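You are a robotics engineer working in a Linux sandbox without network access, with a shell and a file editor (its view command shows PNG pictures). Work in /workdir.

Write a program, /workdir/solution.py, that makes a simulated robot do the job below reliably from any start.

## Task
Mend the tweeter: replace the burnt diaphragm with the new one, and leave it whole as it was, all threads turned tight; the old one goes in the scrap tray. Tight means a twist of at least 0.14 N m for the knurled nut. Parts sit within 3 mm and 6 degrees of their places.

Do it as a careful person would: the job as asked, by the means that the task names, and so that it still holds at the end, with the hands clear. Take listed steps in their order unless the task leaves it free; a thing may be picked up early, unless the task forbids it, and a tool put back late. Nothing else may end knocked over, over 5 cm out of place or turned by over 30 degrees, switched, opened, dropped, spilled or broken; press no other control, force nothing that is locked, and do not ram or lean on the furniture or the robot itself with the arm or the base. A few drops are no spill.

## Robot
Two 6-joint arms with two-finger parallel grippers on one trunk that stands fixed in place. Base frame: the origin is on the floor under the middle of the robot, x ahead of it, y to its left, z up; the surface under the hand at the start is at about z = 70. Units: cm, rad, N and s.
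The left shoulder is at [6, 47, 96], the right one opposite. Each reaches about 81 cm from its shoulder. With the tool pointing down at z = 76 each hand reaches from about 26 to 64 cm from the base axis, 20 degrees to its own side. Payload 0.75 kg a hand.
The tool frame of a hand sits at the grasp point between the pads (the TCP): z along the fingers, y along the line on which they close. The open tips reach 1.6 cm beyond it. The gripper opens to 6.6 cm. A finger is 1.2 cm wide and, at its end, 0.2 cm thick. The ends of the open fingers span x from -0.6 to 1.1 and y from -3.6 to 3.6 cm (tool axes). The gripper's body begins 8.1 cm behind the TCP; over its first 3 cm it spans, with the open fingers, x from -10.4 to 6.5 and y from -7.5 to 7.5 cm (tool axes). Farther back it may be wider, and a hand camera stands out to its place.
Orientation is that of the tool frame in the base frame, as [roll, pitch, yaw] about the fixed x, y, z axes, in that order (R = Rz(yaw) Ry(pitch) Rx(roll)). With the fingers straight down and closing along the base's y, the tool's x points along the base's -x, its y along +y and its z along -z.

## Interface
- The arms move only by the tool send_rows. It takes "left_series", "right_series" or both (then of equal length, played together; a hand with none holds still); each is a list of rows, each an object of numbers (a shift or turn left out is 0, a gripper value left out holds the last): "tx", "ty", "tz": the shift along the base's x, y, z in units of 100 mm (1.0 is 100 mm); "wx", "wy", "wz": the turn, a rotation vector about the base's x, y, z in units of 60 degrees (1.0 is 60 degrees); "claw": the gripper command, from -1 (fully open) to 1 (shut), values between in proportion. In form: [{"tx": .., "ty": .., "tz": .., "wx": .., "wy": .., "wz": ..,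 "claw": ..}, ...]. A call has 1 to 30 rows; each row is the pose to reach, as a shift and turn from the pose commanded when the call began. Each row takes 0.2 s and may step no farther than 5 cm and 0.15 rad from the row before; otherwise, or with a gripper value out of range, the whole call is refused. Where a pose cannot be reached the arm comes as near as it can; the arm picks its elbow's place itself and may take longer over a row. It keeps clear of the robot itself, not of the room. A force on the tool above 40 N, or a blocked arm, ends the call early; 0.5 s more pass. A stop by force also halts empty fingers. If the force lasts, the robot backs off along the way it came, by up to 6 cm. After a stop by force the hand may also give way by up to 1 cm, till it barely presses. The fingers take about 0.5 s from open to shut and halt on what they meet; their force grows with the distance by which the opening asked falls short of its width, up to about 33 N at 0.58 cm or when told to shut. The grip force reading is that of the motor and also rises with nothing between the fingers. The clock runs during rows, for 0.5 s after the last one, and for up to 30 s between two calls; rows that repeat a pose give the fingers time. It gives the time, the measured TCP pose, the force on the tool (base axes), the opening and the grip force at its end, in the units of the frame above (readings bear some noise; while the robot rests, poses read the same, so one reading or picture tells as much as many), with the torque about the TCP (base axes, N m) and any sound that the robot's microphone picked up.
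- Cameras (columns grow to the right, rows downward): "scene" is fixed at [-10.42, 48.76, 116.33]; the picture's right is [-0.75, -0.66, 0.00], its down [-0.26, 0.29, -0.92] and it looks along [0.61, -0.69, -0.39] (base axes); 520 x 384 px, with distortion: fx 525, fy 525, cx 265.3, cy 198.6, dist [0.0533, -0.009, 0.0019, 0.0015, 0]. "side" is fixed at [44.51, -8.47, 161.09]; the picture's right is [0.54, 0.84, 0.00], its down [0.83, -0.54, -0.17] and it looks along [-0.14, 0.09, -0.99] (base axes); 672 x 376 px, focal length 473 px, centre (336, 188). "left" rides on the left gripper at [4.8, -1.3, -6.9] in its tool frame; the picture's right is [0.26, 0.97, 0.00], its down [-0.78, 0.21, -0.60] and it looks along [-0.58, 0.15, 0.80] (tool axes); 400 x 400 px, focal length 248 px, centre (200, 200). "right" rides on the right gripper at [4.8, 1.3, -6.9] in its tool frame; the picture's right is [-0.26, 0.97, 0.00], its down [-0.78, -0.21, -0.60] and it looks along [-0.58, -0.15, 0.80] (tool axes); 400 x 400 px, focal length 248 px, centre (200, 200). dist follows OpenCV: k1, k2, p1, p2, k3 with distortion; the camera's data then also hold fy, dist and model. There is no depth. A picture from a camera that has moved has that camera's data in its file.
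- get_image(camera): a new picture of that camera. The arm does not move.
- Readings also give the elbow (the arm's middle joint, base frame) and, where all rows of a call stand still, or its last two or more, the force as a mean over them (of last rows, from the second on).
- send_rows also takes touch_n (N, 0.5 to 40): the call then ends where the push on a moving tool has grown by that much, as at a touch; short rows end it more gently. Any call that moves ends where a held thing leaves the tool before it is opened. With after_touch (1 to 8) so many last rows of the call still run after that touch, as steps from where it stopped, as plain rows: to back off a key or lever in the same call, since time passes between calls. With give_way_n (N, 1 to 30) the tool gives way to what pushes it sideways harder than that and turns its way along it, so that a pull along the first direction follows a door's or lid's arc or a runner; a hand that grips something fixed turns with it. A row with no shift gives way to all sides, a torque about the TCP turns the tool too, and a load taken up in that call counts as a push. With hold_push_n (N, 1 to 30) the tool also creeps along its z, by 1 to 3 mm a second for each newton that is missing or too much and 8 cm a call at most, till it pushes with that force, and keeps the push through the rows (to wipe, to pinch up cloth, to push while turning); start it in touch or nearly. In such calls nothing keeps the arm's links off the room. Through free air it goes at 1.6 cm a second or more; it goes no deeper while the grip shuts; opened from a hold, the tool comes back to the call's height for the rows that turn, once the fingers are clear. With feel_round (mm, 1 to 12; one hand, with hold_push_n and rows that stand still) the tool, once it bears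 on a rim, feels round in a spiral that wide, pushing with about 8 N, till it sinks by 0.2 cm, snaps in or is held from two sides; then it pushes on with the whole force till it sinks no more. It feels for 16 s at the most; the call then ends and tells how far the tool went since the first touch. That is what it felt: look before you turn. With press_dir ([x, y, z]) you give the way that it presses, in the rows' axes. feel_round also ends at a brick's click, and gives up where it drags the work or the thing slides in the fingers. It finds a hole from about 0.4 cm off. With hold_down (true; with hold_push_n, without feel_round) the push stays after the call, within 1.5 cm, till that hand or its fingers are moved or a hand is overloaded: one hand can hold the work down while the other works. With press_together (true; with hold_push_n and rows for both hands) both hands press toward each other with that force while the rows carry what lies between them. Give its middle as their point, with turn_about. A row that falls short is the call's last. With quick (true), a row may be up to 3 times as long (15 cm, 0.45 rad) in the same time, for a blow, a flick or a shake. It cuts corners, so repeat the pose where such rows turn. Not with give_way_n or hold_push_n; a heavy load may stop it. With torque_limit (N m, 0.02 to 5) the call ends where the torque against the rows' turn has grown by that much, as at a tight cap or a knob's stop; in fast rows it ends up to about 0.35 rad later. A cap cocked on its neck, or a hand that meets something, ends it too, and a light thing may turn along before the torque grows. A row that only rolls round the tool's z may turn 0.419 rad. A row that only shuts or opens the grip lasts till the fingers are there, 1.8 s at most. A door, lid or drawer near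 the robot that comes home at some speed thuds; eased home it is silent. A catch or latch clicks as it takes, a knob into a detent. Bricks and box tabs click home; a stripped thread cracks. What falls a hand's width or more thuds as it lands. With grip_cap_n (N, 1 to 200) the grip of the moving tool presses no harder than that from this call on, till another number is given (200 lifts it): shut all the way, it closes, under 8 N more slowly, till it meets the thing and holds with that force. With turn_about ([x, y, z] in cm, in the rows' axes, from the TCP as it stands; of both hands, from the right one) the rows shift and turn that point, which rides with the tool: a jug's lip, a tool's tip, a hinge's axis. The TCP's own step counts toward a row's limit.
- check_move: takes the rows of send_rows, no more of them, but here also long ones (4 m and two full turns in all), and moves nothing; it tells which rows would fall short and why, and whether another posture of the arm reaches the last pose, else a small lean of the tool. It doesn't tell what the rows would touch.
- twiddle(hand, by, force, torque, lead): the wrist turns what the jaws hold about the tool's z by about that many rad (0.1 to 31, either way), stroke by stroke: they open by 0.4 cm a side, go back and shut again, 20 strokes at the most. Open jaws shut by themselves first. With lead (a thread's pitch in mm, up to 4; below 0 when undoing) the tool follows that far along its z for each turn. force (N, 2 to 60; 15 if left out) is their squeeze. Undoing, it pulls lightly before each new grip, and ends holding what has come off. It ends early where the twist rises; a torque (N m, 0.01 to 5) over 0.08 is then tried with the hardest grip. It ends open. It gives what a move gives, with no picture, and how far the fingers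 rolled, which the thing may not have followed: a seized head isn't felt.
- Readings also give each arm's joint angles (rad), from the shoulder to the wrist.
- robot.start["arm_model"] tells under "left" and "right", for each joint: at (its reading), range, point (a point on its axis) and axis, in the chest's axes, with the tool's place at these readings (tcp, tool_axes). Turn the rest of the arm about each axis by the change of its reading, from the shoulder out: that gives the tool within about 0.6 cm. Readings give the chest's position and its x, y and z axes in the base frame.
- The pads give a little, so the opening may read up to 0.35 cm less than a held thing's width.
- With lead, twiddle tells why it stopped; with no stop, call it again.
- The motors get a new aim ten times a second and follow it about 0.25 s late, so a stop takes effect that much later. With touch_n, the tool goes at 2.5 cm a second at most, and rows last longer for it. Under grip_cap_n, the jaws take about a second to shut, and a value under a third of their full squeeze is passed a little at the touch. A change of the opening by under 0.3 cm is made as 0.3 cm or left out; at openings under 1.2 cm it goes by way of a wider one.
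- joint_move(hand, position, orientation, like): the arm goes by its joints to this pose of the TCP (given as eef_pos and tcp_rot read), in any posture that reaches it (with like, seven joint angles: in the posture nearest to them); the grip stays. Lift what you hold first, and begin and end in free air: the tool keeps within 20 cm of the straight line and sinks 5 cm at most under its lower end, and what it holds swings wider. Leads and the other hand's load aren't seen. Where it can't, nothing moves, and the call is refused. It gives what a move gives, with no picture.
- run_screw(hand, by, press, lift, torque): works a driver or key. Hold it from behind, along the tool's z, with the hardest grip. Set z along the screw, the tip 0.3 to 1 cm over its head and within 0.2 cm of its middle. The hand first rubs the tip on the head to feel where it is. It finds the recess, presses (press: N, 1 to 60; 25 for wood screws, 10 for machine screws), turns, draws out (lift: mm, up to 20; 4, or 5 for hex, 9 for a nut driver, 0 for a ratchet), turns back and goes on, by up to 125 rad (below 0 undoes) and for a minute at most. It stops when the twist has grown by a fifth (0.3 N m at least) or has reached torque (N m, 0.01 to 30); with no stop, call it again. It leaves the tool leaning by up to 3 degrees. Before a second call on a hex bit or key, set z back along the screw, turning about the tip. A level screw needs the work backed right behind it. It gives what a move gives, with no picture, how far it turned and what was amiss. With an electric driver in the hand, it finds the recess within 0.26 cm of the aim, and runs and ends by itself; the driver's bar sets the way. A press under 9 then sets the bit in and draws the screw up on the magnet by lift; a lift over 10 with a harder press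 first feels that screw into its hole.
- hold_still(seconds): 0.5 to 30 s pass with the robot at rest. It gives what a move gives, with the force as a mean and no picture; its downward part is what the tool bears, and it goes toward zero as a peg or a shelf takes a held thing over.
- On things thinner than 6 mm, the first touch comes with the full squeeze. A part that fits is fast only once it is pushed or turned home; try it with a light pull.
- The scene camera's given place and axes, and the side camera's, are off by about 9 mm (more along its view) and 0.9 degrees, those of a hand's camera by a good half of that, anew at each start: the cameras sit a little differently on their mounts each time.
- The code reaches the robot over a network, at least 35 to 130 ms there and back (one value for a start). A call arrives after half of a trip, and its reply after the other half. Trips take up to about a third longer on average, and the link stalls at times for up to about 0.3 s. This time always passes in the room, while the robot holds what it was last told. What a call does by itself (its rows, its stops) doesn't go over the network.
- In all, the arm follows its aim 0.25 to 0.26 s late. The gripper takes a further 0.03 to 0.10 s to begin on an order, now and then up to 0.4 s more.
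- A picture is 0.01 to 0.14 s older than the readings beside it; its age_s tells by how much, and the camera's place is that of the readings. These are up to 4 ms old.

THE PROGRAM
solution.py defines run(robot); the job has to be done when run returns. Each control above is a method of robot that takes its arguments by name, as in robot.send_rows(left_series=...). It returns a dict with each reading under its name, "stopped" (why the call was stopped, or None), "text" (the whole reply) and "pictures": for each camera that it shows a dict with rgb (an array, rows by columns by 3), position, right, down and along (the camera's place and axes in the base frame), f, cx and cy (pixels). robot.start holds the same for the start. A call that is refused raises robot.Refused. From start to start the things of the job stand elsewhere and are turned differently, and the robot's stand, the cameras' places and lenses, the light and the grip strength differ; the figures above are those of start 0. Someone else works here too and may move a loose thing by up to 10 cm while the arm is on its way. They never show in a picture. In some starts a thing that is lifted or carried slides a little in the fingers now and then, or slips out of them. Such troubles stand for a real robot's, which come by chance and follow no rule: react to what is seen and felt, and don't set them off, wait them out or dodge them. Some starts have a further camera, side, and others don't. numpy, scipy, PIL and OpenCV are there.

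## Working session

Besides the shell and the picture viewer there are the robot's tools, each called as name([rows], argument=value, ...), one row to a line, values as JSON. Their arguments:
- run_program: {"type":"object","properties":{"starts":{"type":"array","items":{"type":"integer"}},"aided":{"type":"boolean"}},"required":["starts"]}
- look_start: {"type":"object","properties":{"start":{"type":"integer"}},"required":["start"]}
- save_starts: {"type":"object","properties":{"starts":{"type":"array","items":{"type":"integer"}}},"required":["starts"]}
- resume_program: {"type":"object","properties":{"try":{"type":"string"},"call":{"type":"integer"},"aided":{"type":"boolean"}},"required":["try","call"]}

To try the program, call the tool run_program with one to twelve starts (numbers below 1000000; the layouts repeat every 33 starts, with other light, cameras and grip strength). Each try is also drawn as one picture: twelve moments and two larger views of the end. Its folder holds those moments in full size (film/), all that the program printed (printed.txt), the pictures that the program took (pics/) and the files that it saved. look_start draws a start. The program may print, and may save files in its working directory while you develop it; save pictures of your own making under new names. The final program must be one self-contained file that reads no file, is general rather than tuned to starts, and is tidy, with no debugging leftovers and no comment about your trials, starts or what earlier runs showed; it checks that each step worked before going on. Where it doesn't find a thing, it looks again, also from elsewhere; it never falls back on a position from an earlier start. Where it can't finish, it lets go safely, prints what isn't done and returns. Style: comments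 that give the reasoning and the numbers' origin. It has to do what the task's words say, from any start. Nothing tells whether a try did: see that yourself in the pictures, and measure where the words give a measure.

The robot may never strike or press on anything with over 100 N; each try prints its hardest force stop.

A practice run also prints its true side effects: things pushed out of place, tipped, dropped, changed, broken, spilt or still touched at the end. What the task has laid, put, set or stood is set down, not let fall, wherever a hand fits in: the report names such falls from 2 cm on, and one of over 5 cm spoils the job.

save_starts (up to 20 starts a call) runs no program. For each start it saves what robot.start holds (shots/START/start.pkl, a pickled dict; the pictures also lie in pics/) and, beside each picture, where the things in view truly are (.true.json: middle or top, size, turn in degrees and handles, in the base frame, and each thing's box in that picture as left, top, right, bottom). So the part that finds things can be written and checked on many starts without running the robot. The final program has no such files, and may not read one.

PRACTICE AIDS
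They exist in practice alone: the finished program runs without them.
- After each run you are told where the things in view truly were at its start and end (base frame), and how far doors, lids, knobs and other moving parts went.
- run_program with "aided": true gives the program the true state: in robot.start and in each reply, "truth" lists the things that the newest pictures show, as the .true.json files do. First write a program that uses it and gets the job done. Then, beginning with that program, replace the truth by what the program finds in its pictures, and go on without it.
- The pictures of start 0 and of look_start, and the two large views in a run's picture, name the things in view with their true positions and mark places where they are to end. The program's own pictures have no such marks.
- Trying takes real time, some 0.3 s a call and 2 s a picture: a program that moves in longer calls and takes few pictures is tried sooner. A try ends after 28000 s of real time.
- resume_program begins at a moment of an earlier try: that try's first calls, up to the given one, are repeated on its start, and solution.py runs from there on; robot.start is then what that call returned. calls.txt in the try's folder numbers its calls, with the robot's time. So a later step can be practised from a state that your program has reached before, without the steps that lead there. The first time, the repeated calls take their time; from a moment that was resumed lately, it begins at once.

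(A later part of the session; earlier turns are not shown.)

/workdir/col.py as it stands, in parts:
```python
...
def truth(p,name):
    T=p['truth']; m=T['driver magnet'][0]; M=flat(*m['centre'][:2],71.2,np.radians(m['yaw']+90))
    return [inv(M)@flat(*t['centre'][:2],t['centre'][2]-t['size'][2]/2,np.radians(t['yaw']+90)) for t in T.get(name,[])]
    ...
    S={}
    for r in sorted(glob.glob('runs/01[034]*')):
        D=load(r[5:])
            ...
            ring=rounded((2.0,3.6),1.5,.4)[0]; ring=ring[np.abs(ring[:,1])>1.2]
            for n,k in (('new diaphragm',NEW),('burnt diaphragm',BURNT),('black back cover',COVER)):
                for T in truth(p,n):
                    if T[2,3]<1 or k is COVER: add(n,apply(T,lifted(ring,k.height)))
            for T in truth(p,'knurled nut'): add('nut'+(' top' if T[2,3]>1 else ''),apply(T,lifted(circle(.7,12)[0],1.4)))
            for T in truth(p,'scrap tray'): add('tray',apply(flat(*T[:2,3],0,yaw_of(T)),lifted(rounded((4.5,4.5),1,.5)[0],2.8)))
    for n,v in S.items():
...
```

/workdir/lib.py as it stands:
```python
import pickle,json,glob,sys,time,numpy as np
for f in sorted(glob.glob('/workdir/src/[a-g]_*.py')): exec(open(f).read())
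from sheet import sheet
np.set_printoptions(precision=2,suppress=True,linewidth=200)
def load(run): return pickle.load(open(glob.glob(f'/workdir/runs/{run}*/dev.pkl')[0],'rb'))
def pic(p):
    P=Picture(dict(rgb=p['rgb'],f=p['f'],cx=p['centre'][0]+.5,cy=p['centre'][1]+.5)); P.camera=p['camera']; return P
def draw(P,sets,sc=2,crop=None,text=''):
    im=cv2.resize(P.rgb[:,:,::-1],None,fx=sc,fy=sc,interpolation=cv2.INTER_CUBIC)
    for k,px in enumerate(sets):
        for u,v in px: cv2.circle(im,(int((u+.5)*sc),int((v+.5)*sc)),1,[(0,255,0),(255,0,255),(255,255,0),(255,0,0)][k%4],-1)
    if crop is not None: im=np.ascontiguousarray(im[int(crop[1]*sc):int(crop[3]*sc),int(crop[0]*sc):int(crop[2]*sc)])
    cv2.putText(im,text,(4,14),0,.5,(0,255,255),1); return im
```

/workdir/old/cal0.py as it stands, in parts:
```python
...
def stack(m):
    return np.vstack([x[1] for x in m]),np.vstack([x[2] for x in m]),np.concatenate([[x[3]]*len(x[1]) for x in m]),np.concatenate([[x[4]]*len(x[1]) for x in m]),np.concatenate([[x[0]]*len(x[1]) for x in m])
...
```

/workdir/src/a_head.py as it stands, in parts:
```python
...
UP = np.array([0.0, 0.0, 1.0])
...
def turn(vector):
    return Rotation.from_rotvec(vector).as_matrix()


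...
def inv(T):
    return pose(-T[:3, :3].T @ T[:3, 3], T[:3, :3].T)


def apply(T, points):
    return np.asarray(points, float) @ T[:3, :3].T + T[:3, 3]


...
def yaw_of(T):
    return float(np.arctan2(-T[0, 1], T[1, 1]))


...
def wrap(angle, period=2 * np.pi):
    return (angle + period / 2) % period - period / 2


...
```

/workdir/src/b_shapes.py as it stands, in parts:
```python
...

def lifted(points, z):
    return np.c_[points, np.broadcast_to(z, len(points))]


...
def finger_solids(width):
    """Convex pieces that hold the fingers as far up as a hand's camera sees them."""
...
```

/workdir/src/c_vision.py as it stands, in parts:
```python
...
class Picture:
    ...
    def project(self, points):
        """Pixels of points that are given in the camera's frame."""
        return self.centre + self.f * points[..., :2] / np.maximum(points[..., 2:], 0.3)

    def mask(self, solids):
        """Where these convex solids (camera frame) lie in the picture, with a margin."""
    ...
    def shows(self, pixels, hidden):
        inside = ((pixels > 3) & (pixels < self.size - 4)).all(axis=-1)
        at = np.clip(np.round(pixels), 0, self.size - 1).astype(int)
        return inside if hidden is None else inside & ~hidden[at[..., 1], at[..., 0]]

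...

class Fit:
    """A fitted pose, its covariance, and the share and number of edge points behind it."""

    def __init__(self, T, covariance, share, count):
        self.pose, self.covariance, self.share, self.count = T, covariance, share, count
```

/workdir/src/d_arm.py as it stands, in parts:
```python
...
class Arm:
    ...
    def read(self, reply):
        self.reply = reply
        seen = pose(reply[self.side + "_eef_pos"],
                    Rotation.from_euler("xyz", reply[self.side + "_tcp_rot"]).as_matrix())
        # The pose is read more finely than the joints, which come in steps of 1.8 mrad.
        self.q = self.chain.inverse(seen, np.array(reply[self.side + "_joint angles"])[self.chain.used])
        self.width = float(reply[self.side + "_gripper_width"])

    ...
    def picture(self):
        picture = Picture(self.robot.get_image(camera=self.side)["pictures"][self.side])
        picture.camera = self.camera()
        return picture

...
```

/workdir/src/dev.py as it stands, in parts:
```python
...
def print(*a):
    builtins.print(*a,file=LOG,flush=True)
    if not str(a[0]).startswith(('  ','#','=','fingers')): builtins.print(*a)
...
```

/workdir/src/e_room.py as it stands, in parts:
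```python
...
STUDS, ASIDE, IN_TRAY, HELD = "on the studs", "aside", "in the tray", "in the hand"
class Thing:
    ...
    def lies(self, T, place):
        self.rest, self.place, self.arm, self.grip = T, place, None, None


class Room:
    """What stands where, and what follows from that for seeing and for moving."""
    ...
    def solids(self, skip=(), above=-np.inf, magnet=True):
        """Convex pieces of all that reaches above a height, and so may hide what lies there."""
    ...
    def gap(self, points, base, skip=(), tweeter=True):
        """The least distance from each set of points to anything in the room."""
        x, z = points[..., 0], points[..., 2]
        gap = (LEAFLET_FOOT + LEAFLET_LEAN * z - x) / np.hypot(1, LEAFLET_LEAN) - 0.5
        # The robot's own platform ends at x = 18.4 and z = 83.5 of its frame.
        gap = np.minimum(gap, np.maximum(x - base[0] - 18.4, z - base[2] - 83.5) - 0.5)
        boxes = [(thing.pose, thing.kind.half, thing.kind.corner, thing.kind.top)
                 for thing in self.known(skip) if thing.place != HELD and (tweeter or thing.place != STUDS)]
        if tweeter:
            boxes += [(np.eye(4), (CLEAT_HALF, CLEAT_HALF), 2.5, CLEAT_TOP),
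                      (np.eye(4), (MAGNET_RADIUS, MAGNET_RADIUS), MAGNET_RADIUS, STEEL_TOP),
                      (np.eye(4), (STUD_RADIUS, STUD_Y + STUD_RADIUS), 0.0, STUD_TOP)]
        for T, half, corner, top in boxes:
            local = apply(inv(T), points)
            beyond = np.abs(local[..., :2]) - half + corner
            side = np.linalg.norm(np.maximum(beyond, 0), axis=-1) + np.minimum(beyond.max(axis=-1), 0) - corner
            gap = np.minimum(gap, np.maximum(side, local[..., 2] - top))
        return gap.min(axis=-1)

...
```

```bash
cd /workdir && python3 - <<'P'
s=open('src/c_vision.py').read()
s=s.replace('''class Fit:
''','''def ramp(value, low, high):
    return np.clip((value - low) / (high - low), 0, 1)


# How much a colour looks like each thing's. Red, blue and light are logarithms of R/G, B/G
# and G, less those of the board's wood, which takes out the camera's cast and exposure.
def like_red(red, blue, light):
    return ramp(red, 0.1, 0.35)


def like_yellow(red, blue, light):
    return ramp(-blue, 0.2, 0.6)


def like_brass(red, blue, light):
    return np.maximum(ramp(-blue, 0.12, 0.45), ramp(light, 0.25, 0.5))   # its face may glare


def like_black(red, blue, light):
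    return ramp(blue - red, 0.1, 0.35) * ramp(-light, 0.15, 0.45)


def like_brown(red, blue, light):
    return ramp(blue + 0.5 * red - 0.5 * light, 0.05, 0.3) * ramp(-light, 0.0, 0.25)


def like_tweeter(red, blue, light):
    """Dark amid warm wood; the leaflet's drawings of it are dark amid cooler paper."""
    return (ramp(-light, 0.2, 0.7) - 2 * ramp(red - blue, -0.3, 0.3)) / 2


class TopView:
    """A picture laid onto a level plane, to search it for things by colour and outline."""

    STEP = 0.25

    def __init__(self, picture, hidden, xs, ys, z):
        self.grid = np.stack(np.meshgrid(np.arange(*xs, self.STEP), np.arange(*ys, self.STEP), [z],
                                         indexing="ij"), axis=-1)[:, :, 0]
        points = apply(inv(picture.camera), self.grid)
        pixels = picture.project(points)
        self.seen = picture.shows(pixels, hidden) & (points[..., 2] > 1)
        r, g, b = np.log(cv2.remap(picture.smooth, pixels.astype(np.float32), None, cv2.INTER_LINEAR) + 8).transpose(2, 0, 1)
        self.colours = np.array([r - g, b - g, g])

    def spots(self, half, corner, likeness, ground, count=3):
        """The likeliest places (x, y, yaw) of a rounded rectangle that stands out from its
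        surroundings. ground marks where most of the view is wood."""
        ground = self.seen & ground
        if ground.sum() < 400:
            return []
        like = likeness(*(self.colours - np.median(self.colours[:, ground], axis=1)[:, None, None]))
        like, seen = (like * self.seen).astype(np.float32), self.seen.astype(np.float32)
        reach = int((np.hypot(*half) + 2) / self.STEP)
        offsets = np.stack(np.meshgrid(*[np.arange(-reach, reach + 1) * self.STEP] * 2, indexing="ij"), axis=-1)
        yaws = [0.0] if half[0] == half[1] else np.arange(15) * np.pi / 15
        scores = []
        for yaw in yaws:
            beyond = outside(offsets @ turn(UP * yaw)[:2, :2], half, corner)
            (inner, shown), (outer, around) = (
                [cv2.filter2D(field, -1, (zone / zone.sum()).astype(np.float32), borderType=cv2.BORDER_CONSTANT)
                 for field in (like, seen)] for zone in (beyond < 0, (beyond > 0.4) & (beyond < 1.9)))
            # What is partly hidden counts for less.
            scores.append((inner / np.maximum(shown, 0.2) - outer / np.maximum(around, 0.2)) * ramp(shown, 0.2, 0.9))
        scores, found = np.array(scores), []
        while len(found) < count and scores.max() > 0.2:
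            k, i, j = np.unravel_index(scores.argmax(), scores.shape)
            found.append((*self.grid[i, j, :2], yaws[k]))
            scores[:, np.linalg.norm(self.grid - self.grid[i, j], axis=2) < half[1] + 1] = 0
        return found


class Fit:
''')
open('src/c_vision.py','w').write(s)
s=open('src/b_shapes.py').read()
s=s.replace('''def lifted(points, z):''','''def outside(points, half, corner):
    """How far points lie outside a rounded rectangle; below zero within it."""
    beyond = np.abs(points[..., :2]) - half + corner
    return np.linalg.norm(np.maximum(beyond, 0), axis=-1) + np.minimum(beyond.max(axis=-1), 0) - corner


def lifted(points, z):''')
open('src/b_shapes.py','w').write(s)
s=open('src/e_room.py').read()
s=s.replace('''            beyond = np.abs(local[..., :2]) - half + corner
            side = np.linalg.norm(np.maximum(beyond, 0), axis=-1) + np.minimum(beyond.max(axis=-1), 0) - corner
            gap = np.minimum(gap, np.maximum(side, local[..., 2] - top))''','''            gap = np.minimum(gap, np.maximum(outside(local, half, corner), local[..., 2] - top))''')
for c in ('brass','black','red','brown','yellow'): s=s.replace(f'"{c}"',f'like_{c}')
open('src/e_room.py','w').write(s)
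P
cat > findtest.py <<'E'
from col import *
import re
def hid(P,p,solids): return P.mask([apply(inv(p['mount']),s) for s in finger_solids(p['width'])]+[apply(inv(P.camera),s) for s in solids])
src=open('src/c_vision.py').read()
exec(src.replace("found.append((*self.grid[i, j, :2], yaws[k]))","found.append((*self.grid[i, j, :2], yaws[k], scores.max()))"))
for r in sorted(glob.glob('runs/014*')):
    D=load(r[5:]); m=D['truth']['driver magnet'][0]['centre']; out=[]
    for i in (0,1,7,8):
        p=D['pics'][i]; P=pic(p); st=p['state']
        if abs(p['camera'][2,3])<60: 
            A=D['pics'][i-1]['camera']; P.camera=A
        V=TopView(P,hid(P,p,[]),(20,58),(-25,28),73.2); S=V.spots((4.5,4.5),1.0,like_tweeter,V.seen)
        out.append(' '.join(f"({x-m[0]:.1f},{y-m[1]:.1f} {s:.2f})" for x,y,_,s in S[:2]))
    print(r[9:],'|'.join(out))
names={'new diaphragm':'new','scrap tray':'tray','burnt diaphragm':'burnt','black back cover':'cover'}
for r in sorted(glob.glob('runs/01[034]*')):
    D=load(r[5:])
    for i,p in enumerate(D['pics']):
        if p['camera'][2,3]<27 or p['camera'][2,3]>60 or (r[5:8]=='014' and i not in (6,13)): continue
        P=pic(p); out=[]
        for name in ('new diaphragm','scrap tray','burnt diaphragm','black back cover','knurled nut'):
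          for n,T in enumerate(truth(p,name)):
            if T[2,3]>1: continue
            R=Room()
            for t,(nm,place,ps) in zip(R.things,p['things']): t.lies(ps,ASIDE)
            if name=='knurled nut': thing=min(R.nuts,key=lambda t:np.linalg.norm((t.pose-T)[:3,3]))
            else: thing=getattr(R,names[name])
            k=thing.kind
            V=TopView(P,hid(P,p,R.solids([thing]+([] if k.round else [R.tray]),k.height)),(-19,8),(-28,28),k.height)
            S=V.spots(k.half,k.corner,k.colour,(V.grid[...,0]>-12.5)&(abs(V.grid[...,1])<22.5))
            out.append(name[:5]+' '+' '.join(f"({x-T[0,3]:.1f},{y-T[1,3]:.1f},{np.degrees(wrap(w-yaw_of(T),np.pi)):.0f} {s:.2f})" for x,y,w,s in S[:2]))
        print(r[5:],i,p['side'][0],' | '.join(out))
E
python3 findtest.py
```

```text
start1 (-1.8,-0.5 0.67) (10.0,-1.8 0.34)|(-1.8,-0.5 0.67) (8.2,-13.2 0.38)|(-3.5,-0.8 0.53) (-5.5,24.5 0.35)|(-3.5,-0.8 0.67) (-5.2,24.5 0.27)
start11 (0.2,1.8 0.83) (10.8,-10.8 0.33)|(0.2,1.8 0.88) (10.8,-10.8 0.31)|(-0.2,-2.0 0.67) (-4.0,21.0 0.35)|(-0.2,-2.2 0.73) (11.2,12.8 0.34)
start21 (-1.5,0.5 0.75) (8.8,-12.0 0.37)|(-1.8,0.5 0.75) (7.8,-12.2 0.31)|(-3.2,-2.0 0.62) (9.0,-14.5 0.28)|(-3.2,-1.8 0.63) (10.0,-1.5 0.29)
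start3 (1.2,-2.0 0.87) (-10.2,-28.2 0.46)|(1.2,-2.2 0.92) (-10.2,-28.2 0.46)|(-3.2,-0.2 0.64) (10.5,15.5 0.59)|(-1.8,-0.2 0.66) (10.5,-13.5 0.35)
start31 (-1.5,0.5 0.69) (9.8,-4.0 0.31)|(-1.0,0.2 0.68) (10.5,-12.2 0.45)|(-0.8,0.8 0.52) (-0.5,26.5 0.39)|(-0.5,1.0 0.55) (9.5,15.5 0.39)
start7 (-0.2,0.0 0.65) (10.8,-0.8 0.35)|(-0.5,-0.2 0.63) (11.2,0.2 0.30)|(1.2,-1.0 0.67) (1.2,25.0 0.33)|(1.2,-0.8 0.66) (1.2,25.0 0.33)
010_start0 0 r new d (-0.1,-1.8,-6 0.40) | scrap 
010_start0 1 r new d (-0.4,-0.6,18 0.41) | scrap (-7.8,-1.2,0 0.22)
010_start0 5 r new d (-0.1,-0.1,-6 0.45) (-0.4,4.9,-6 0.22) | scrap 
010_start0 6 l new d  | scrap (0.0,-0.8,0 0.93) (-0.8,-8.0,-12 0.20)
010_start0 7 l new d (0.9,-0.6,6 0.53) (-0.4,4.4,6 0.23) | scrap (-0.8,-0.8,0 0.71) (-0.5,-8.0,0 0.24)
010_start0 11 l new d  | scrap (0.0,0.2,0 0.91)Traceback (most recent call last):
  File "/workdir/findtest.py", line 26, in <module>
    if name=='knurled nut': thing=min(R.nuts,key=lambda t:np.linalg.norm((t.pose-T)[:3,3]))
                                  ~~~^^^^^^^^^^^^^^^^^^^^^^^^^^^^^^^^^^^^^^^^^^^^^^^^^^^^^^
  File "/workdir/findtest.py", line 26, in <lambda>
    if name=='knurled nut': thing=min(R.nuts,key=lambda t:np.linalg.norm((t.pose-T)[:3,3]))
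                                                                          ~~~~~~^~
TypeError: unsupported operand type(s) for -: 'NoneType' and 'float'
```

```bash
cd /workdir && ls -la . src && cat build.sh && wc -l src/*.py && cat src/a_head.py src/b_shapes.py
```

```text
.:
total 180
drwxr-xr-x  9 agent agent  4096 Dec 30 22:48 .
drwxr-xr-x 22 root  root   4096 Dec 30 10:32 ..
-rw-r--r--  1 agent agent  2877 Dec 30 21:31 ba.py
-rw-r--r--  1 agent agent  2862 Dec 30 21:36 batch.py
-rwxr-xr-x  1 agent agent   571 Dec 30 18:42 build.sh
-rw-r--r--  1 agent agent  2395 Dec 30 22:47 col.py
-rw-r--r--  1 agent agent  2030 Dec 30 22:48 findtest.py
-rw-r--r--  1 agent agent  1530 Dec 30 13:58 kin.py
-rw-r--r--  1 agent agent   889 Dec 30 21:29 lib.py
drwxr-xr-x  2 agent agent  4096 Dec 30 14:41 old
drwxr-xr-x  2 agent agent  4096 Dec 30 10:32 pics
-rw-r--r--  1 agent agent  1454 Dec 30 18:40 plantest.py
drwxr-xr-x 25 agent agent  4096 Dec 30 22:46 runs
-rw-r--r--  1 agent agent   813 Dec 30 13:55 sheet.py
drwxr-xr-x 35 agent agent  4096 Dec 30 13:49 shots
-rw-r--r--  1 agent agent  1039 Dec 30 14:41 show.py
-rw-r--r--  1 agent agent 69963 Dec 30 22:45 solution.py
drwxr-xr-x  2 agent agent  4096 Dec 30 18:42 src
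drwxr-xr-x  3 agent agent  4096 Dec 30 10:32 start0
-rw-r--r--  1 agent agent   656 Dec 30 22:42 tight.py
drwxr-xr-x  2 agent agent  4096 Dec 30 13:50 v
-rw-r--r--  1 agent agent  1770 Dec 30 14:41 x1.py
-rw-r--r--  1 agent agent  2412 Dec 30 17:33 x2.py
-rw-r--r--  1 agent agent  1183 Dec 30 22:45 x3.py
-rw-r--r--  1 agent agent  1239 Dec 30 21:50 x4.py
-rw-r--r--  1 agent agent   798 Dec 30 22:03 x5.py
-rw-r--r--  1 agent agent  1110 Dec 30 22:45 x6.py

src:
total 92
drwxr-xr-x 2 agent agent  4096 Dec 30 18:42 .
drwxr-xr-x 9 agent agent  4096 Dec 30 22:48 ..
-rw-r--r-- 1 agent agent  4797 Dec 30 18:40 a_head.py
-rw-r--r-- 1 agent agent  7527 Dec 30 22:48 b_shapes.py
-rw-r--r-- 1 agent agent 10328 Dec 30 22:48 c_vision.py
-rw-r--r-- 1 agent agent 17806 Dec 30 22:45 d_arm.py
-rw-r--r-- 1 agent agent  7062 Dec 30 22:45 dev.py
-rw-r--r-- 1 agent agent  9342 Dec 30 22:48 e_room.py
-rw-r--r-- 1 agent agent 15418 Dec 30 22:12 f_job.py
#!/bin/sh
# ./build.sh final | ./build.sh harness.py [LAST [RUN CHECKPOINT]]
cd /workdir
cat src/[a-g]_*.py > solution.py
if [ "$1" != final ]; then
cat src/dev.py $1 >> solution.py
python3 - "$@" <<'P'
import sys,glob,pickle,base64
a=sys.argv[1:]; r=''
if len(a)>2:
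    c=pickle.load(open(glob.glob(f'runs/{a[2]}*/dev.pkl')[0],'rb'))['checkpoints'][int(a[3])]; r=base64.b64encode(pickle.dumps(c)).decode(); print('resume at call',c['n'])
open('solution.py','a').write(f'LAST={a[1] if len(a)>1 else 8}\nRESUME={r!r}\n')
P
fi
python3 -c "exec(open('solution.py').read())"
  146 src/a_head.py
  174 src/b_shapes.py
  201 src/c_vision.py
  357 src/d_arm.py
  120 src/dev.py
  157 src/e_room.py
  323 src/f_job.py
 1478 total
import cv2
import numpy as np
from scipy.spatial.transform import Rotation

UP = np.array([0.0, 0.0, 1.0])


class Trouble(Exception):
    """A step that could not be done."""


class Lost(Exception):
    """A thing is not where it was thought to be, in the hand or on the board."""


# ---------------------------------------------------------------- poses (4 x 4, cm)

def turn(vector):
    return Rotation.from_rotvec(vector).as_matrix()


def turn_vector(R):
    return Rotation.from_matrix(R).as_rotvec()


def pose(p=(0, 0, 0), R=None):
    T = np.eye(4)
    T[:3, 3] = p
    if R is not None:
        T[:3, :3] = R
    return T


def flat(x, y, z=0.0, yaw=0.0):
    """The pose of a thing that lies level."""
    return pose((x, y, z), turn(UP * yaw))


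def downward(p, yaw):
    """A tool pose with the fingers straight down; at yaw 0 they close along y."""
    return pose(p, turn(UP * yaw) @ np.diag([-1.0, 1.0, -1.0]))


def inv(T):
    return pose(-T[:3, :3].T @ T[:3, 3], T[:3, :3].T)


def apply(T, points):
    return np.asarray(points, float) @ T[:3, :3].T + T[:3, 3]


def twist(six):
    """A small pose change from its rotation vector and shift."""
    return pose(six[3:], turn(six[:3]))


def untwist(T):
    return np.r_[turn_vector(T[:3, :3]), T[:3, 3]]


def shifted(T, by):
    return pose(by) @ T


def raised(T, by):
    return shifted(T, UP * by)


def turned(T, vector, about):
    return pose(about) @ pose(R=turn(vector)) @ pose(-np.asarray(about, float)) @ T


def between(A, B, share):
    w = turn_vector(B[:3, :3] @ A[:3, :3].T)
    return pose(A[:3, 3] + share * (B[:3, 3] - A[:3, 3]), turn(share * w) @ A[:3, :3])


def yaw_of(T):
    return float(np.arctan2(-T[0, 1], T[1, 1]))


def tilt_of(T):
    return float(np.arccos(np.clip(T[2, 2], -1, 1)))


def wrap(angle, period=2 * np.pi):
    return (angle + period / 2) % period - period / 2


def spread(turns, shifts):
    """A covariance for a pose from its standard deviations (rad, cm)."""
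    return np.diag(np.r_[np.broadcast_to(turns, 3), np.broadcast_to(shifts, 3)] ** 2)


class Chain:
    """One arm's kinematics, from the model that the robot gives at the start."""

    def __init__(self, start, side):
        model = start["arm_model"][side]
        chest = pose(start["chest position"], np.array(start["chest axes"], float).T)
        # One of the seven listed joints is a dummy without an axis.
        self.used = [i for i, a in enumerate(model["axis"]) if np.linalg.norm(a) > 0.5]
        self.zero = np.array(model["at"])[self.used]
        self.limits = np.array(model["range"])[self.used]
        self.points = apply(chest, np.array(model["point"])[self.used])
        axes = np.array(model["axis"])[self.used] @ chest[:3, :3].T
        self.axes = axes / np.linalg.norm(axes, axis=1)[:, None]
        self.crosses = np.array([np.cross(np.eye(3), a) for a in self.axes])
        tool_axes = chest[:3, :3] @ np.array(model["tool_axes"]).T
        self.tool = pose(apply(chest, model["tcp"]), Rotation.from_matrix(tool_axes).as_matrix())
        self.shoulder = self.points[1]
        self.clockwise = float(np.sign(self.axes[-1] @ self.tool[:3, 2]))   # the arms are mirrored
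        self.hand = float(np.linalg.norm(self.tool[:3, 3] - self.points[4]))
        self.span = float(np.linalg.norm(self.points[2] - self.points[1])
                          + np.linalg.norm(self.points[4] - self.points[2]))

    def forward(self, q, jacobian=False):
        T, axes, points = np.eye(4), [], []
        for axis, point, K, angle in zip(self.axes, self.points, self.crosses, q - self.zero):
            axes.append(T[:3, :3] @ axis)
            points.append(apply(T, point))
            R = np.eye(3) + np.sin(angle) * K + (1 - np.cos(angle)) * K @ K
            T = T @ pose(point - R @ point, R)
        T = T @ self.tool
        if not jacobian:
            return T
        axes = np.array(axes)
        return T, np.vstack([axes.T, np.cross(axes, T[:3, 3] - np.array(points)).T])

    def inverse(self, goal, q):
        """The joint angles nearest to q that give this pose, or come as near as can be."""
        q = np.array(q, float)
        weight = np.r_[[self.hand] * 3, 1, 1, 1]
        for _ in range(60):
            T, J = self.forward(q, True)
            error = weight * np.r_[turn_vector(goal[:3, :3] @ T[:3, :3].T), goal[:3, 3] - T[:3, 3]]
            if np.abs(error).max() < 1e-3:
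                break
            J = J * weight[:, None]
            step = np.linalg.solve(J.T @ J + 0.05 * np.eye(6), J.T @ error)
            q += step * min(1.0, 0.3 / max(np.abs(step).max(), 1e-9))
            # The last joint turns all but full circle; its callers choose the way round.
            q[:-1] = np.clip(q[:-1], self.limits[:-1, 0], self.limits[:-1, 1])
        return q


# ---------------------------------------------------------------- the shapes of things
# Sizes are in cm and were measured by fitting these outlines to close pictures from many
# sides. The room's frame here is the tweeter's: the origin lies on the board under the
# magnet's axis, x points away from the robot, and the studs stand on the y axis.

PLATE_HALF, PLATE_FOOT, PLATE_TOP = 4.5, 0.2, 0.59
MAGNET_RADIUS, STEEL_RADIUS, STEEL_TOP = 4.1, 3.95, 3.2
STUD_Y, STUD_TOP, STUD_RADIUS = 3.0, 6.9, 0.2
PART_HALF, PART_CORNER = (2.4, 4.0), 1.8     # the outline of cover and diaphragms
FLANGE, COVER_HEIGHT = 0.9, 1.53
LABEL_HALF = (0.8, 1.5)
HOLE_RADIUS = 0.3
NUT_RADIUS, NUT_FACE, NUT_HEIGHT, NUT_COLLAR = 1.1, 1.08, 1.4, 0.45
TRAY_HALF, TRAY_CORNER, TRAY_HEIGHT, TRAY_FLOOR = (5.25, 6.25), 1.0, 2.8, 0.4
CLEAT_HALF, CLEAT_TOP = 5.55, 0.9
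BOARD_FRONT, BOARD_SIDE, BOARD_HEIGHT = -12.5, 22.5, 1.2
LEAFLET_FOOT, LEAFLET_LEAN = 7.85, 0.53      # it stands behind the tweeter and leans back
TIP = 1.7                                    # how far the fingertips reach beyond the TCP

# Which way the colour changes from inside an edge to outside it, as weights of R, G, B.
BRIGHTER, DARKER, ANY = (1, 1, 1), (-1, -1, -1), (0, 0, 0)
LESS_YELLOW, LESS_BLUE = (-0.5, -0.5, 1), (0, 0, -1)


def circle(radius, count, centre=(0, 0)):
    """Points on a circle and their outward normals."""
    angles = np.arange(count) * 2 * np.pi / count
    normals = np.c_[np.cos(angles), np.sin(angles)]
    return normals * radius + centre, normals


def rounded(half, corner, step):
    """Points on a rounded rectangle and their outward normals."""
    inner = np.array(half) - corner
    points, normals = [], []
    for axis in (0, 1):
        count = max(1, round(2 * inner[1 - axis] / step))
        for along in ((np.arange(count) + 0.5) / count * 2 - 1) * inner[1 - axis]:
            for sign in (1, -1):
                normal = np.eye(2)[axis] * sign
                points.append(normal * half[axis] + np.eye(2)[1 - axis] * along)
                normals.append(normal)
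    count = 4 * round(corner * np.pi / 2 / step)
    for angle in (np.arange(count) + 0.5) * 2 * np.pi / max(count, 1):
        normal = np.array([np.cos(angle), np.sin(angle)])
        points.append(np.sign(normal) * inner + corner * normal)
        normals.append(normal)
    return np.array(points), np.array(normals)


def outside(points, half, corner):
    """How far points lie outside a rounded rectangle; below zero within it."""
    beyond = np.abs(points[..., :2]) - half + corner
    return np.linalg.norm(np.maximum(beyond, 0), axis=-1) + np.minimum(beyond.max(axis=-1), 0) - corner


def lifted(points, z):
    return np.c_[points, np.broadcast_to(z, len(points))]


def prism(points, bottom, top):
    return np.r_[lifted(points, bottom), lifted(points, top)]


def edges(outline, z, change, keep=slice(None)):
    """A table of edge points: place, tangent, outward direction and colour change."""
    points, normals = outline
    normals = lifted(normals, 0.0)
    table = np.c_[lifted(points, z), np.cross(UP, normals), normals,
                  np.broadcast_to(change, (len(points), 3))]
    return table[keep]


def facing(outline, eye):
    """Where an upright wall shows its face to the eye, so that its foot is the outline."""
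    points, normals = outline
    return ((eye[:2] - points) * normals).sum(axis=1) > 0


def clear_of(table, eye, radius, top):
    """The edge points that an upright cylinder round the origin doesn't hide."""
    points = table[:, :3]
    rise = np.clip((top - points[:, 2]) / (eye[2] - points[:, 2]), 0, 1)
    ray = (eye - points)[:, :2]
    share = np.clip(-(points[:, :2] * ray).sum(axis=1) / (ray * ray).sum(axis=1), 0, rise)
    return table[np.linalg.norm(points[:, :2] + share[:, None] * ray, axis=1) > radius]


PLATE_OUTLINE = rounded((PLATE_HALF, PLATE_HALF), 0.25, 0.25)
# Cleats, 5 cm long, hide the middle of each side.
PLATE_CORNERS = tuple(part[np.abs(PLATE_OUTLINE[0]).min(axis=1) > 2.8] for part in PLATE_OUTLINE)
STEEL_OUTLINE = circle(STEEL_RADIUS, 72)
PART_OUTLINE = rounded(PART_HALF, PART_CORNER, 0.35)
LABEL_OUTLINE = rounded(LABEL_HALF, 0.1, 0.25)
NUT_OUTLINE = circle(NUT_FACE, 36)
TRAY_OUTLINE = rounded(TRAY_HALF, TRAY_CORNER, 0.5)


def magnet_edges(eye):
    """The corners of the black plate against the wood, and the rim of the steel top."""
    return np.r_[clear_of(edges(PLATE_CORNERS, np.where(facing(PLATE_CORNERS, eye), PLATE_FOOT, PLATE_TOP), BRIGHTER),
                          eye, MAGNET_RADIUS + 0.15, STEEL_TOP),
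                 edges(STEEL_OUTLINE, STEEL_TOP, LESS_BLUE)]


def cover_edges(eye):
    foot = facing(PART_OUTLINE, eye)
    return np.r_[edges(PART_OUTLINE, COVER_HEIGHT, ANY, ~foot),
                 edges(LABEL_OUTLINE, COVER_HEIGHT, DARKER)]


def diaphragm_edges(eye):
    holes = [edges(circle(HOLE_RADIUS, 10, (0, y)), FLANGE, ANY) for y in (-STUD_Y, STUD_Y)]
    return np.vstack([edges(PART_OUTLINE, FLANGE, ANY)] + holes)


def nut_edges(eye):
    wall = circle(NUT_RADIUS, 36)
    return np.r_[edges(NUT_OUTLINE, NUT_HEIGHT, ANY), edges(wall, NUT_COLLAR, ANY, facing(wall, eye))]


def tray_edges(eye):
    return edges(TRAY_OUTLINE, np.where(facing(TRAY_OUTLINE, eye), 0.0, TRAY_HEIGHT), LESS_YELLOW)


def finger_corners(width, sign):
    """In the tool's frame: the tip's outer front, inner front and inner back corners, then a
    point up the outer front edge and one up the inner back edge."""
    corners = np.array([[0.835, 0.225, 1.718], [0.835, -0.006, 1.718], [-0.137, -0.006, 1.718],
                        [1.603, 1.791, -2.0], [-1.824, 0.459, -3.0]])
    corners[:, 1] = sign * (corners[:, 1] + width / 2)
    return corners


def finger_edges(width):
    """The three straight edges that outline each finger near its tip."""
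    rows = []
    for sign in (1, -1):
        corners = finger_corners(width, sign)
        middle = corners[[0, 2, 3, 4]].mean(axis=0)
        for a, b, count, first, last in ((0, 3, 14, 0.06, 0.9), (1, 2, 6, 0.15, 0.85),
                                         (2, 4, 16, 0.05, 0.95)):
            along = corners[b] - corners[a]
            for share in np.linspace(first, last, count):
                point = corners[a] + share * along
                rows.append(np.r_[point, along, point - middle, BRIGHTER])
    return np.array(rows)


def finger_solids(width):
    """Convex pieces that hold the fingers as far up as a hand's camera sees them."""
    solids = []
    for sign in (1, -1):
        corners = finger_corners(width, sign)
        upper = np.array([[1.7, 0.4, -2.0], [2.0, 0.6, -4.0], [2.0, 2.7, -4.0],
                          [-2.4, 0.6, -4.6], [-2.4, 2.9, -4.6]])
        shoulder = np.array([[x, y, z] for x, z in ((2.0, -3.0), (3.0, -4.2), (2.8, -6.0), (0.0, -6.0))
                             for y in (0.5, 3.2)])
        for extra in (upper, shoulder):
            extra[:, 1] = sign * (extra[:, 1] + width / 2)
        solids += [np.r_[corners, upper], shoulder]
    return solids



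def hand_points(width):
    """Points on the outside of the fingers, the camera and the body, in the tool's frame."""
    fingers = [(x, side * (width / 2 + 0.3 + 0.45 * up), TIP - up)
               for up in (0, 0.8, 1.6, 3.0, 4.7) for side in (1, -1)
               for x in (-0.6 - 0.3 * up, 0.25, 1.1 + 0.2 * up)]
    camera = [(7.5, y, -5.5) for y in (-3.5, 3.5)]
    body = [(x, y, -8.1) for x in (-10.4, 6.5) for y in (-7.5, 7.5)]
    return np.array(fingers + camera + body)
```

```bash
cd /workdir && cat src/c_vision.py
```

```text
# ---------------------------------------------------------------- fitting shapes to pictures

GAMMA = 2.2


class Picture:
    """A hand camera's picture, with the means to fit edge models to it."""

    def __init__(self, data):
        self.rgb = np.asarray(data["rgb"])
        self.smooth = cv2.GaussianBlur(self.rgb.astype(np.float32), (0, 0), 0.6)
        # A lens blurs light, not levels: only in linear light does an edge stay in its place.
        self.light = cv2.GaussianBlur((self.rgb.astype(np.float32) / 255) ** GAMMA, (0, 0), 0.6)
        self.size = np.array(self.rgb.shape[1::-1])
        self.f = float(data["f"])
        self.centre = np.array([data["cx"], data["cy"]]) - 0.5   # as an index of pixels
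        self.camera = None                                        # its pose in the room

    def project(self, points):
        """Pixels of points that are given in the camera's frame."""
        return self.centre + self.f * points[..., :2] / np.maximum(points[..., 2:], 0.3)

    def mask(self, solids):
        """Where these convex solids (camera frame) lie in the picture, with a margin."""
        mask = np.zeros(self.rgb.shape[:2], np.uint8)
        for solid in solids:
            if solid[:, 2].max() > 0.3:
                hull = cv2.convexHull(np.clip(self.project(solid), -3000, 3000).astype(np.int32))
                cv2.fillConvexPoly(mask, hull, 1)
        return cv2.dilate(mask, np.ones((5, 5), np.uint8)) > 0

    def shows(self, pixels, hidden):
        inside = ((pixels > 3) & (pixels < self.size - 4)).all(axis=-1)
        at = np.clip(np.round(pixels), 0, self.size - 1).astype(int)
        return inside if hidden is None else inside & ~hidden[at[..., 1], at[..., 0]]

    def trace(self, model, T, hidden):
        """The visible edge points of a thing at T (camera frame): pixels, outward normals,
        colour changes and how each moves along its normal with a twist of the thing."""
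        table = model(inv(T)[:3, 3])
        points = apply(T, table[:, :3])
        pixels = self.project(points)
        seen = self.shows(pixels, hidden) & (points[:, 2] > 1.0)
        table, points, pixels = table[seen], points[seen], pixels[seen]
        along = self.project(points + 1e-3 * table[:, 3:6] @ T[:3, :3].T) - pixels
        outward = self.project(points + 1e-3 * table[:, 6:9] @ T[:3, :3].T) - pixels
        normals = np.c_[along[:, 1], -along[:, 0]]
        normals /= np.linalg.norm(normals, axis=1)[:, None] + 1e-12
        normals *= np.where((normals * outward).sum(axis=1) < 0, -1, 1)[:, None]
        slope = np.c_[normals, -(normals * points[:, :2]).sum(axis=1) / points[:, 2]]
        slope = (slope * self.f / points[:, 2:]) @ T[:3, :3]
        return pixels, normals, table[:, 9:], np.c_[np.cross(table[:, :3], slope), slope]

    def nearest_edges(self, pixels, normals, changes, reach):
        """How far along each normal the likeliest edge lies, and whether there is one."""
        steps = np.arange(-reach - 1, reach + 1.01, 0.5)
        across = np.c_[-normals[:, 1], normals[:, 0]]
        light = 0
        for side in (-1, 0, 1):
            at = (pixels + side * across)[:, None] + steps[None, :, None] * normals[:, None]
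            light = light + cv2.remap(self.light, at.astype(np.float32), None, cv2.INTER_LINEAR,
                                      borderMode=cv2.BORDER_REPLICATE) / 3
        levels = 255 * light ** (1 / GAMMA)
        change = (levels[:, 2:] - levels[:, :-2])[:, 1:-1]
        slope = np.linalg.norm(light[:, 2:] - light[:, :-2], axis=2)
        steps = steps[2:-2]
        peaks = ((slope[:, 1:-1] >= slope[:, :-2]) & (slope[:, 1:-1] > slope[:, 2:])
                 & ((change * changes[:, None]).sum(axis=2) >= 0))
        strength = np.where(peaks, np.linalg.norm(change, axis=2), 0)
        rows, best = np.arange(len(pixels)), (strength * np.exp(-0.5 * (steps / (0.7 * reach)) ** 2)).argmax(axis=1)
        a, b, c = (slope[rows, best + k] for k in (0, 1, 2))
        offsets = steps[best] + 0.25 * np.clip((a - c) / np.minimum(a - 2 * b + c, -1e-9), -2, 2)
        # The grain of the pictures stays under 5 levels a pixel.
        return offsets, strength[rows, best] > 5

    def fit(self, model, prior, covariance, hidden=None, start=None, reaches=(6, 4, 3, 2, 2)):
        """Fits a thing's pose (camera frame) to the edges, held by what is known already."""
        T = prior if start is None else start
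        weight = np.linalg.inv(covariance)
        fit = Fit(T, covariance, 0.0, 0)
        for reach in reaches:
            pixels, normals, changes, J = self.trace(model, T, hidden)
            if len(pixels) < 8:
                return Fit(T, covariance, 0.0, 0)
            offsets, found = self.nearest_edges(pixels, normals, changes, reach)
            known, step, scale = untwist(inv(prior) @ T), np.zeros(6), reach / 4
            for _ in range(5):
                # Cauchy weights; neighbours err alike, so a point counts as 0.5 px at best.
                w = found / (1 + ((offsets - J @ step) / scale) ** 2) / scale ** 2
                information = J.T @ (J * w[:, None]) + weight
                step = np.linalg.solve(information, J.T @ (w * offsets) - weight @ known)
            T = T @ twist(step)
            good = found & (np.abs(offsets - J @ step) < 0.8)
            fit = Fit(T, np.linalg.inv(information), float(good.mean()), len(good))
        return fit

    def search(self, model, starts, hidden, span):
        """Slides the model's edges over the picture from each start, by up to span pixels,
        and gives the pose that meets most edges."""
        blurred = cv2.GaussianBlur(self.smooth, (0, 0), 1.5)
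        gx, gy = (cv2.Sobel(blurred, -1, *order) / 8 for order in ((1, 0), (0, 1)))
        if hidden is not None:
            gx[hidden], gy[hidden] = 0, 0
        grid = np.arange(-span, span + 1, 2)
        shifts = np.stack(np.meshgrid(grid, grid), axis=-1).reshape(-1, 1, 2)
        best = (-np.inf, starts[0], np.zeros(2))
        for T in starts:
            pixels, normals, changes, _ = self.trace(model, T, None)
            if len(pixels) < 8:
                continue
            at = (pixels[None] + shifts).astype(np.float32)
            slope = (cv2.remap(gx, at, None, cv2.INTER_NEAREST) * normals[:, :1]
                     + cv2.remap(gy, at, None, cv2.INTER_NEAREST) * normals[:, 1:])
            signed = np.einsum("spc,pc->sp", slope, changes)
            meets = np.where(changes.any(axis=1), signed, np.abs(slope).sum(axis=2) - 3)
            score = np.clip(meets, -12, 12).mean(axis=1)
            if score.max() > best[0]:
                best = (score.max(), T, shifts[score.argmax(), 0])
        _, T, shift = best
        return shifted(T, np.r_[shift * T[2, 3] / self.f, 0])


def ramp(value, low, high):
    return np.clip((value - low) / (high - low), 0, 1)


# How much a colour looks like each thing's. Red, blue and light are logarithms of R/G, B/G
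# and G, less those of the board's wood, which takes out the camera's cast and exposure.
def like_red(red, blue, light):
    return ramp(red, 0.1, 0.35)


def like_yellow(red, blue, light):
    return ramp(-blue, 0.2, 0.6)


def like_brass(red, blue, light):
    return np.maximum(ramp(-blue, 0.12, 0.45), ramp(light, 0.25, 0.5))   # its face may glare


def like_black(red, blue, light):
    return ramp(blue - red, 0.1, 0.35) * ramp(-light, 0.15, 0.45)


def like_brown(red, blue, light):
    return ramp(blue + 0.5 * red - 0.5 * light, 0.05, 0.3) * ramp(-light, 0.0, 0.25)


def like_tweeter(red, blue, light):
    """Dark amid warm wood; the leaflet's drawings of it are dark amid cooler paper."""
    return (ramp(-light, 0.2, 0.7) - 2 * ramp(red - blue, -0.3, 0.3)) / 2


class TopView:
    """A picture laid onto a level plane, to search it for things by colour and outline."""

    STEP = 0.25

    def __init__(self, picture, hidden, xs, ys, z):
        self.grid = np.stack(np.meshgrid(np.arange(*xs, self.STEP), np.arange(*ys, self.STEP), [z],
                                         indexing="ij"), axis=-1)[:, :, 0]
        points = apply(inv(picture.camera), self.grid)
        pixels = picture.project(points)
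        self.seen = picture.shows(pixels, hidden) & (points[..., 2] > 1)
        r, g, b = np.log(cv2.remap(picture.smooth, pixels.astype(np.float32), None, cv2.INTER_LINEAR) + 8).transpose(2, 0, 1)
        self.colours = np.array([r - g, b - g, g])

    def spots(self, half, corner, likeness, ground, count=3):
        """The likeliest places (x, y, yaw) of a rounded rectangle that stands out from its
        surroundings. ground marks where most of the view is wood."""
        ground = self.seen & ground
        if ground.sum() < 400:
            return []
        like = likeness(*(self.colours - np.median(self.colours[:, ground], axis=1)[:, None, None]))
        like, seen = (like * self.seen).astype(np.float32), self.seen.astype(np.float32)
        reach = int((np.hypot(*half) + 2) / self.STEP)
        offsets = np.stack(np.meshgrid(*[np.arange(-reach, reach + 1) * self.STEP] * 2, indexing="ij"), axis=-1)
        yaws = [0.0] if half[0] == half[1] else np.arange(15) * np.pi / 15
        scores = []
        for yaw in yaws:
            beyond = outside(offsets @ turn(UP * yaw)[:2, :2], half, corner)
            (inner, shown), (outer, around) = (
                [cv2.filter2D(field, -1, (zone / zone.sum()).astype(np.float32), borderType=cv2.BORDER_CONSTANT)
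                 for field in (like, seen)] for zone in (beyond < 0, (beyond > 0.4) & (beyond < 1.9)))
            # What is partly hidden counts for less.
            scores.append((inner / np.maximum(shown, 0.2) - outer / np.maximum(around, 0.2)) * ramp(shown, 0.2, 0.9))
        scores, found = np.array(scores), []
        while len(found) < count and scores.max() > 0.2:
            k, i, j = np.unravel_index(scores.argmax(), scores.shape)
            found.append((*self.grid[i, j, :2], yaws[k]))
            scores[:, np.linalg.norm(self.grid - self.grid[i, j], axis=2) < half[1] + 1] = 0
        return found


class Fit:
    """A fitted pose, its covariance, and the share and number of edge points behind it."""

    def __init__(self, T, covariance, share, count):
        self.pose, self.covariance, self.share, self.count = T, covariance, share, count
```

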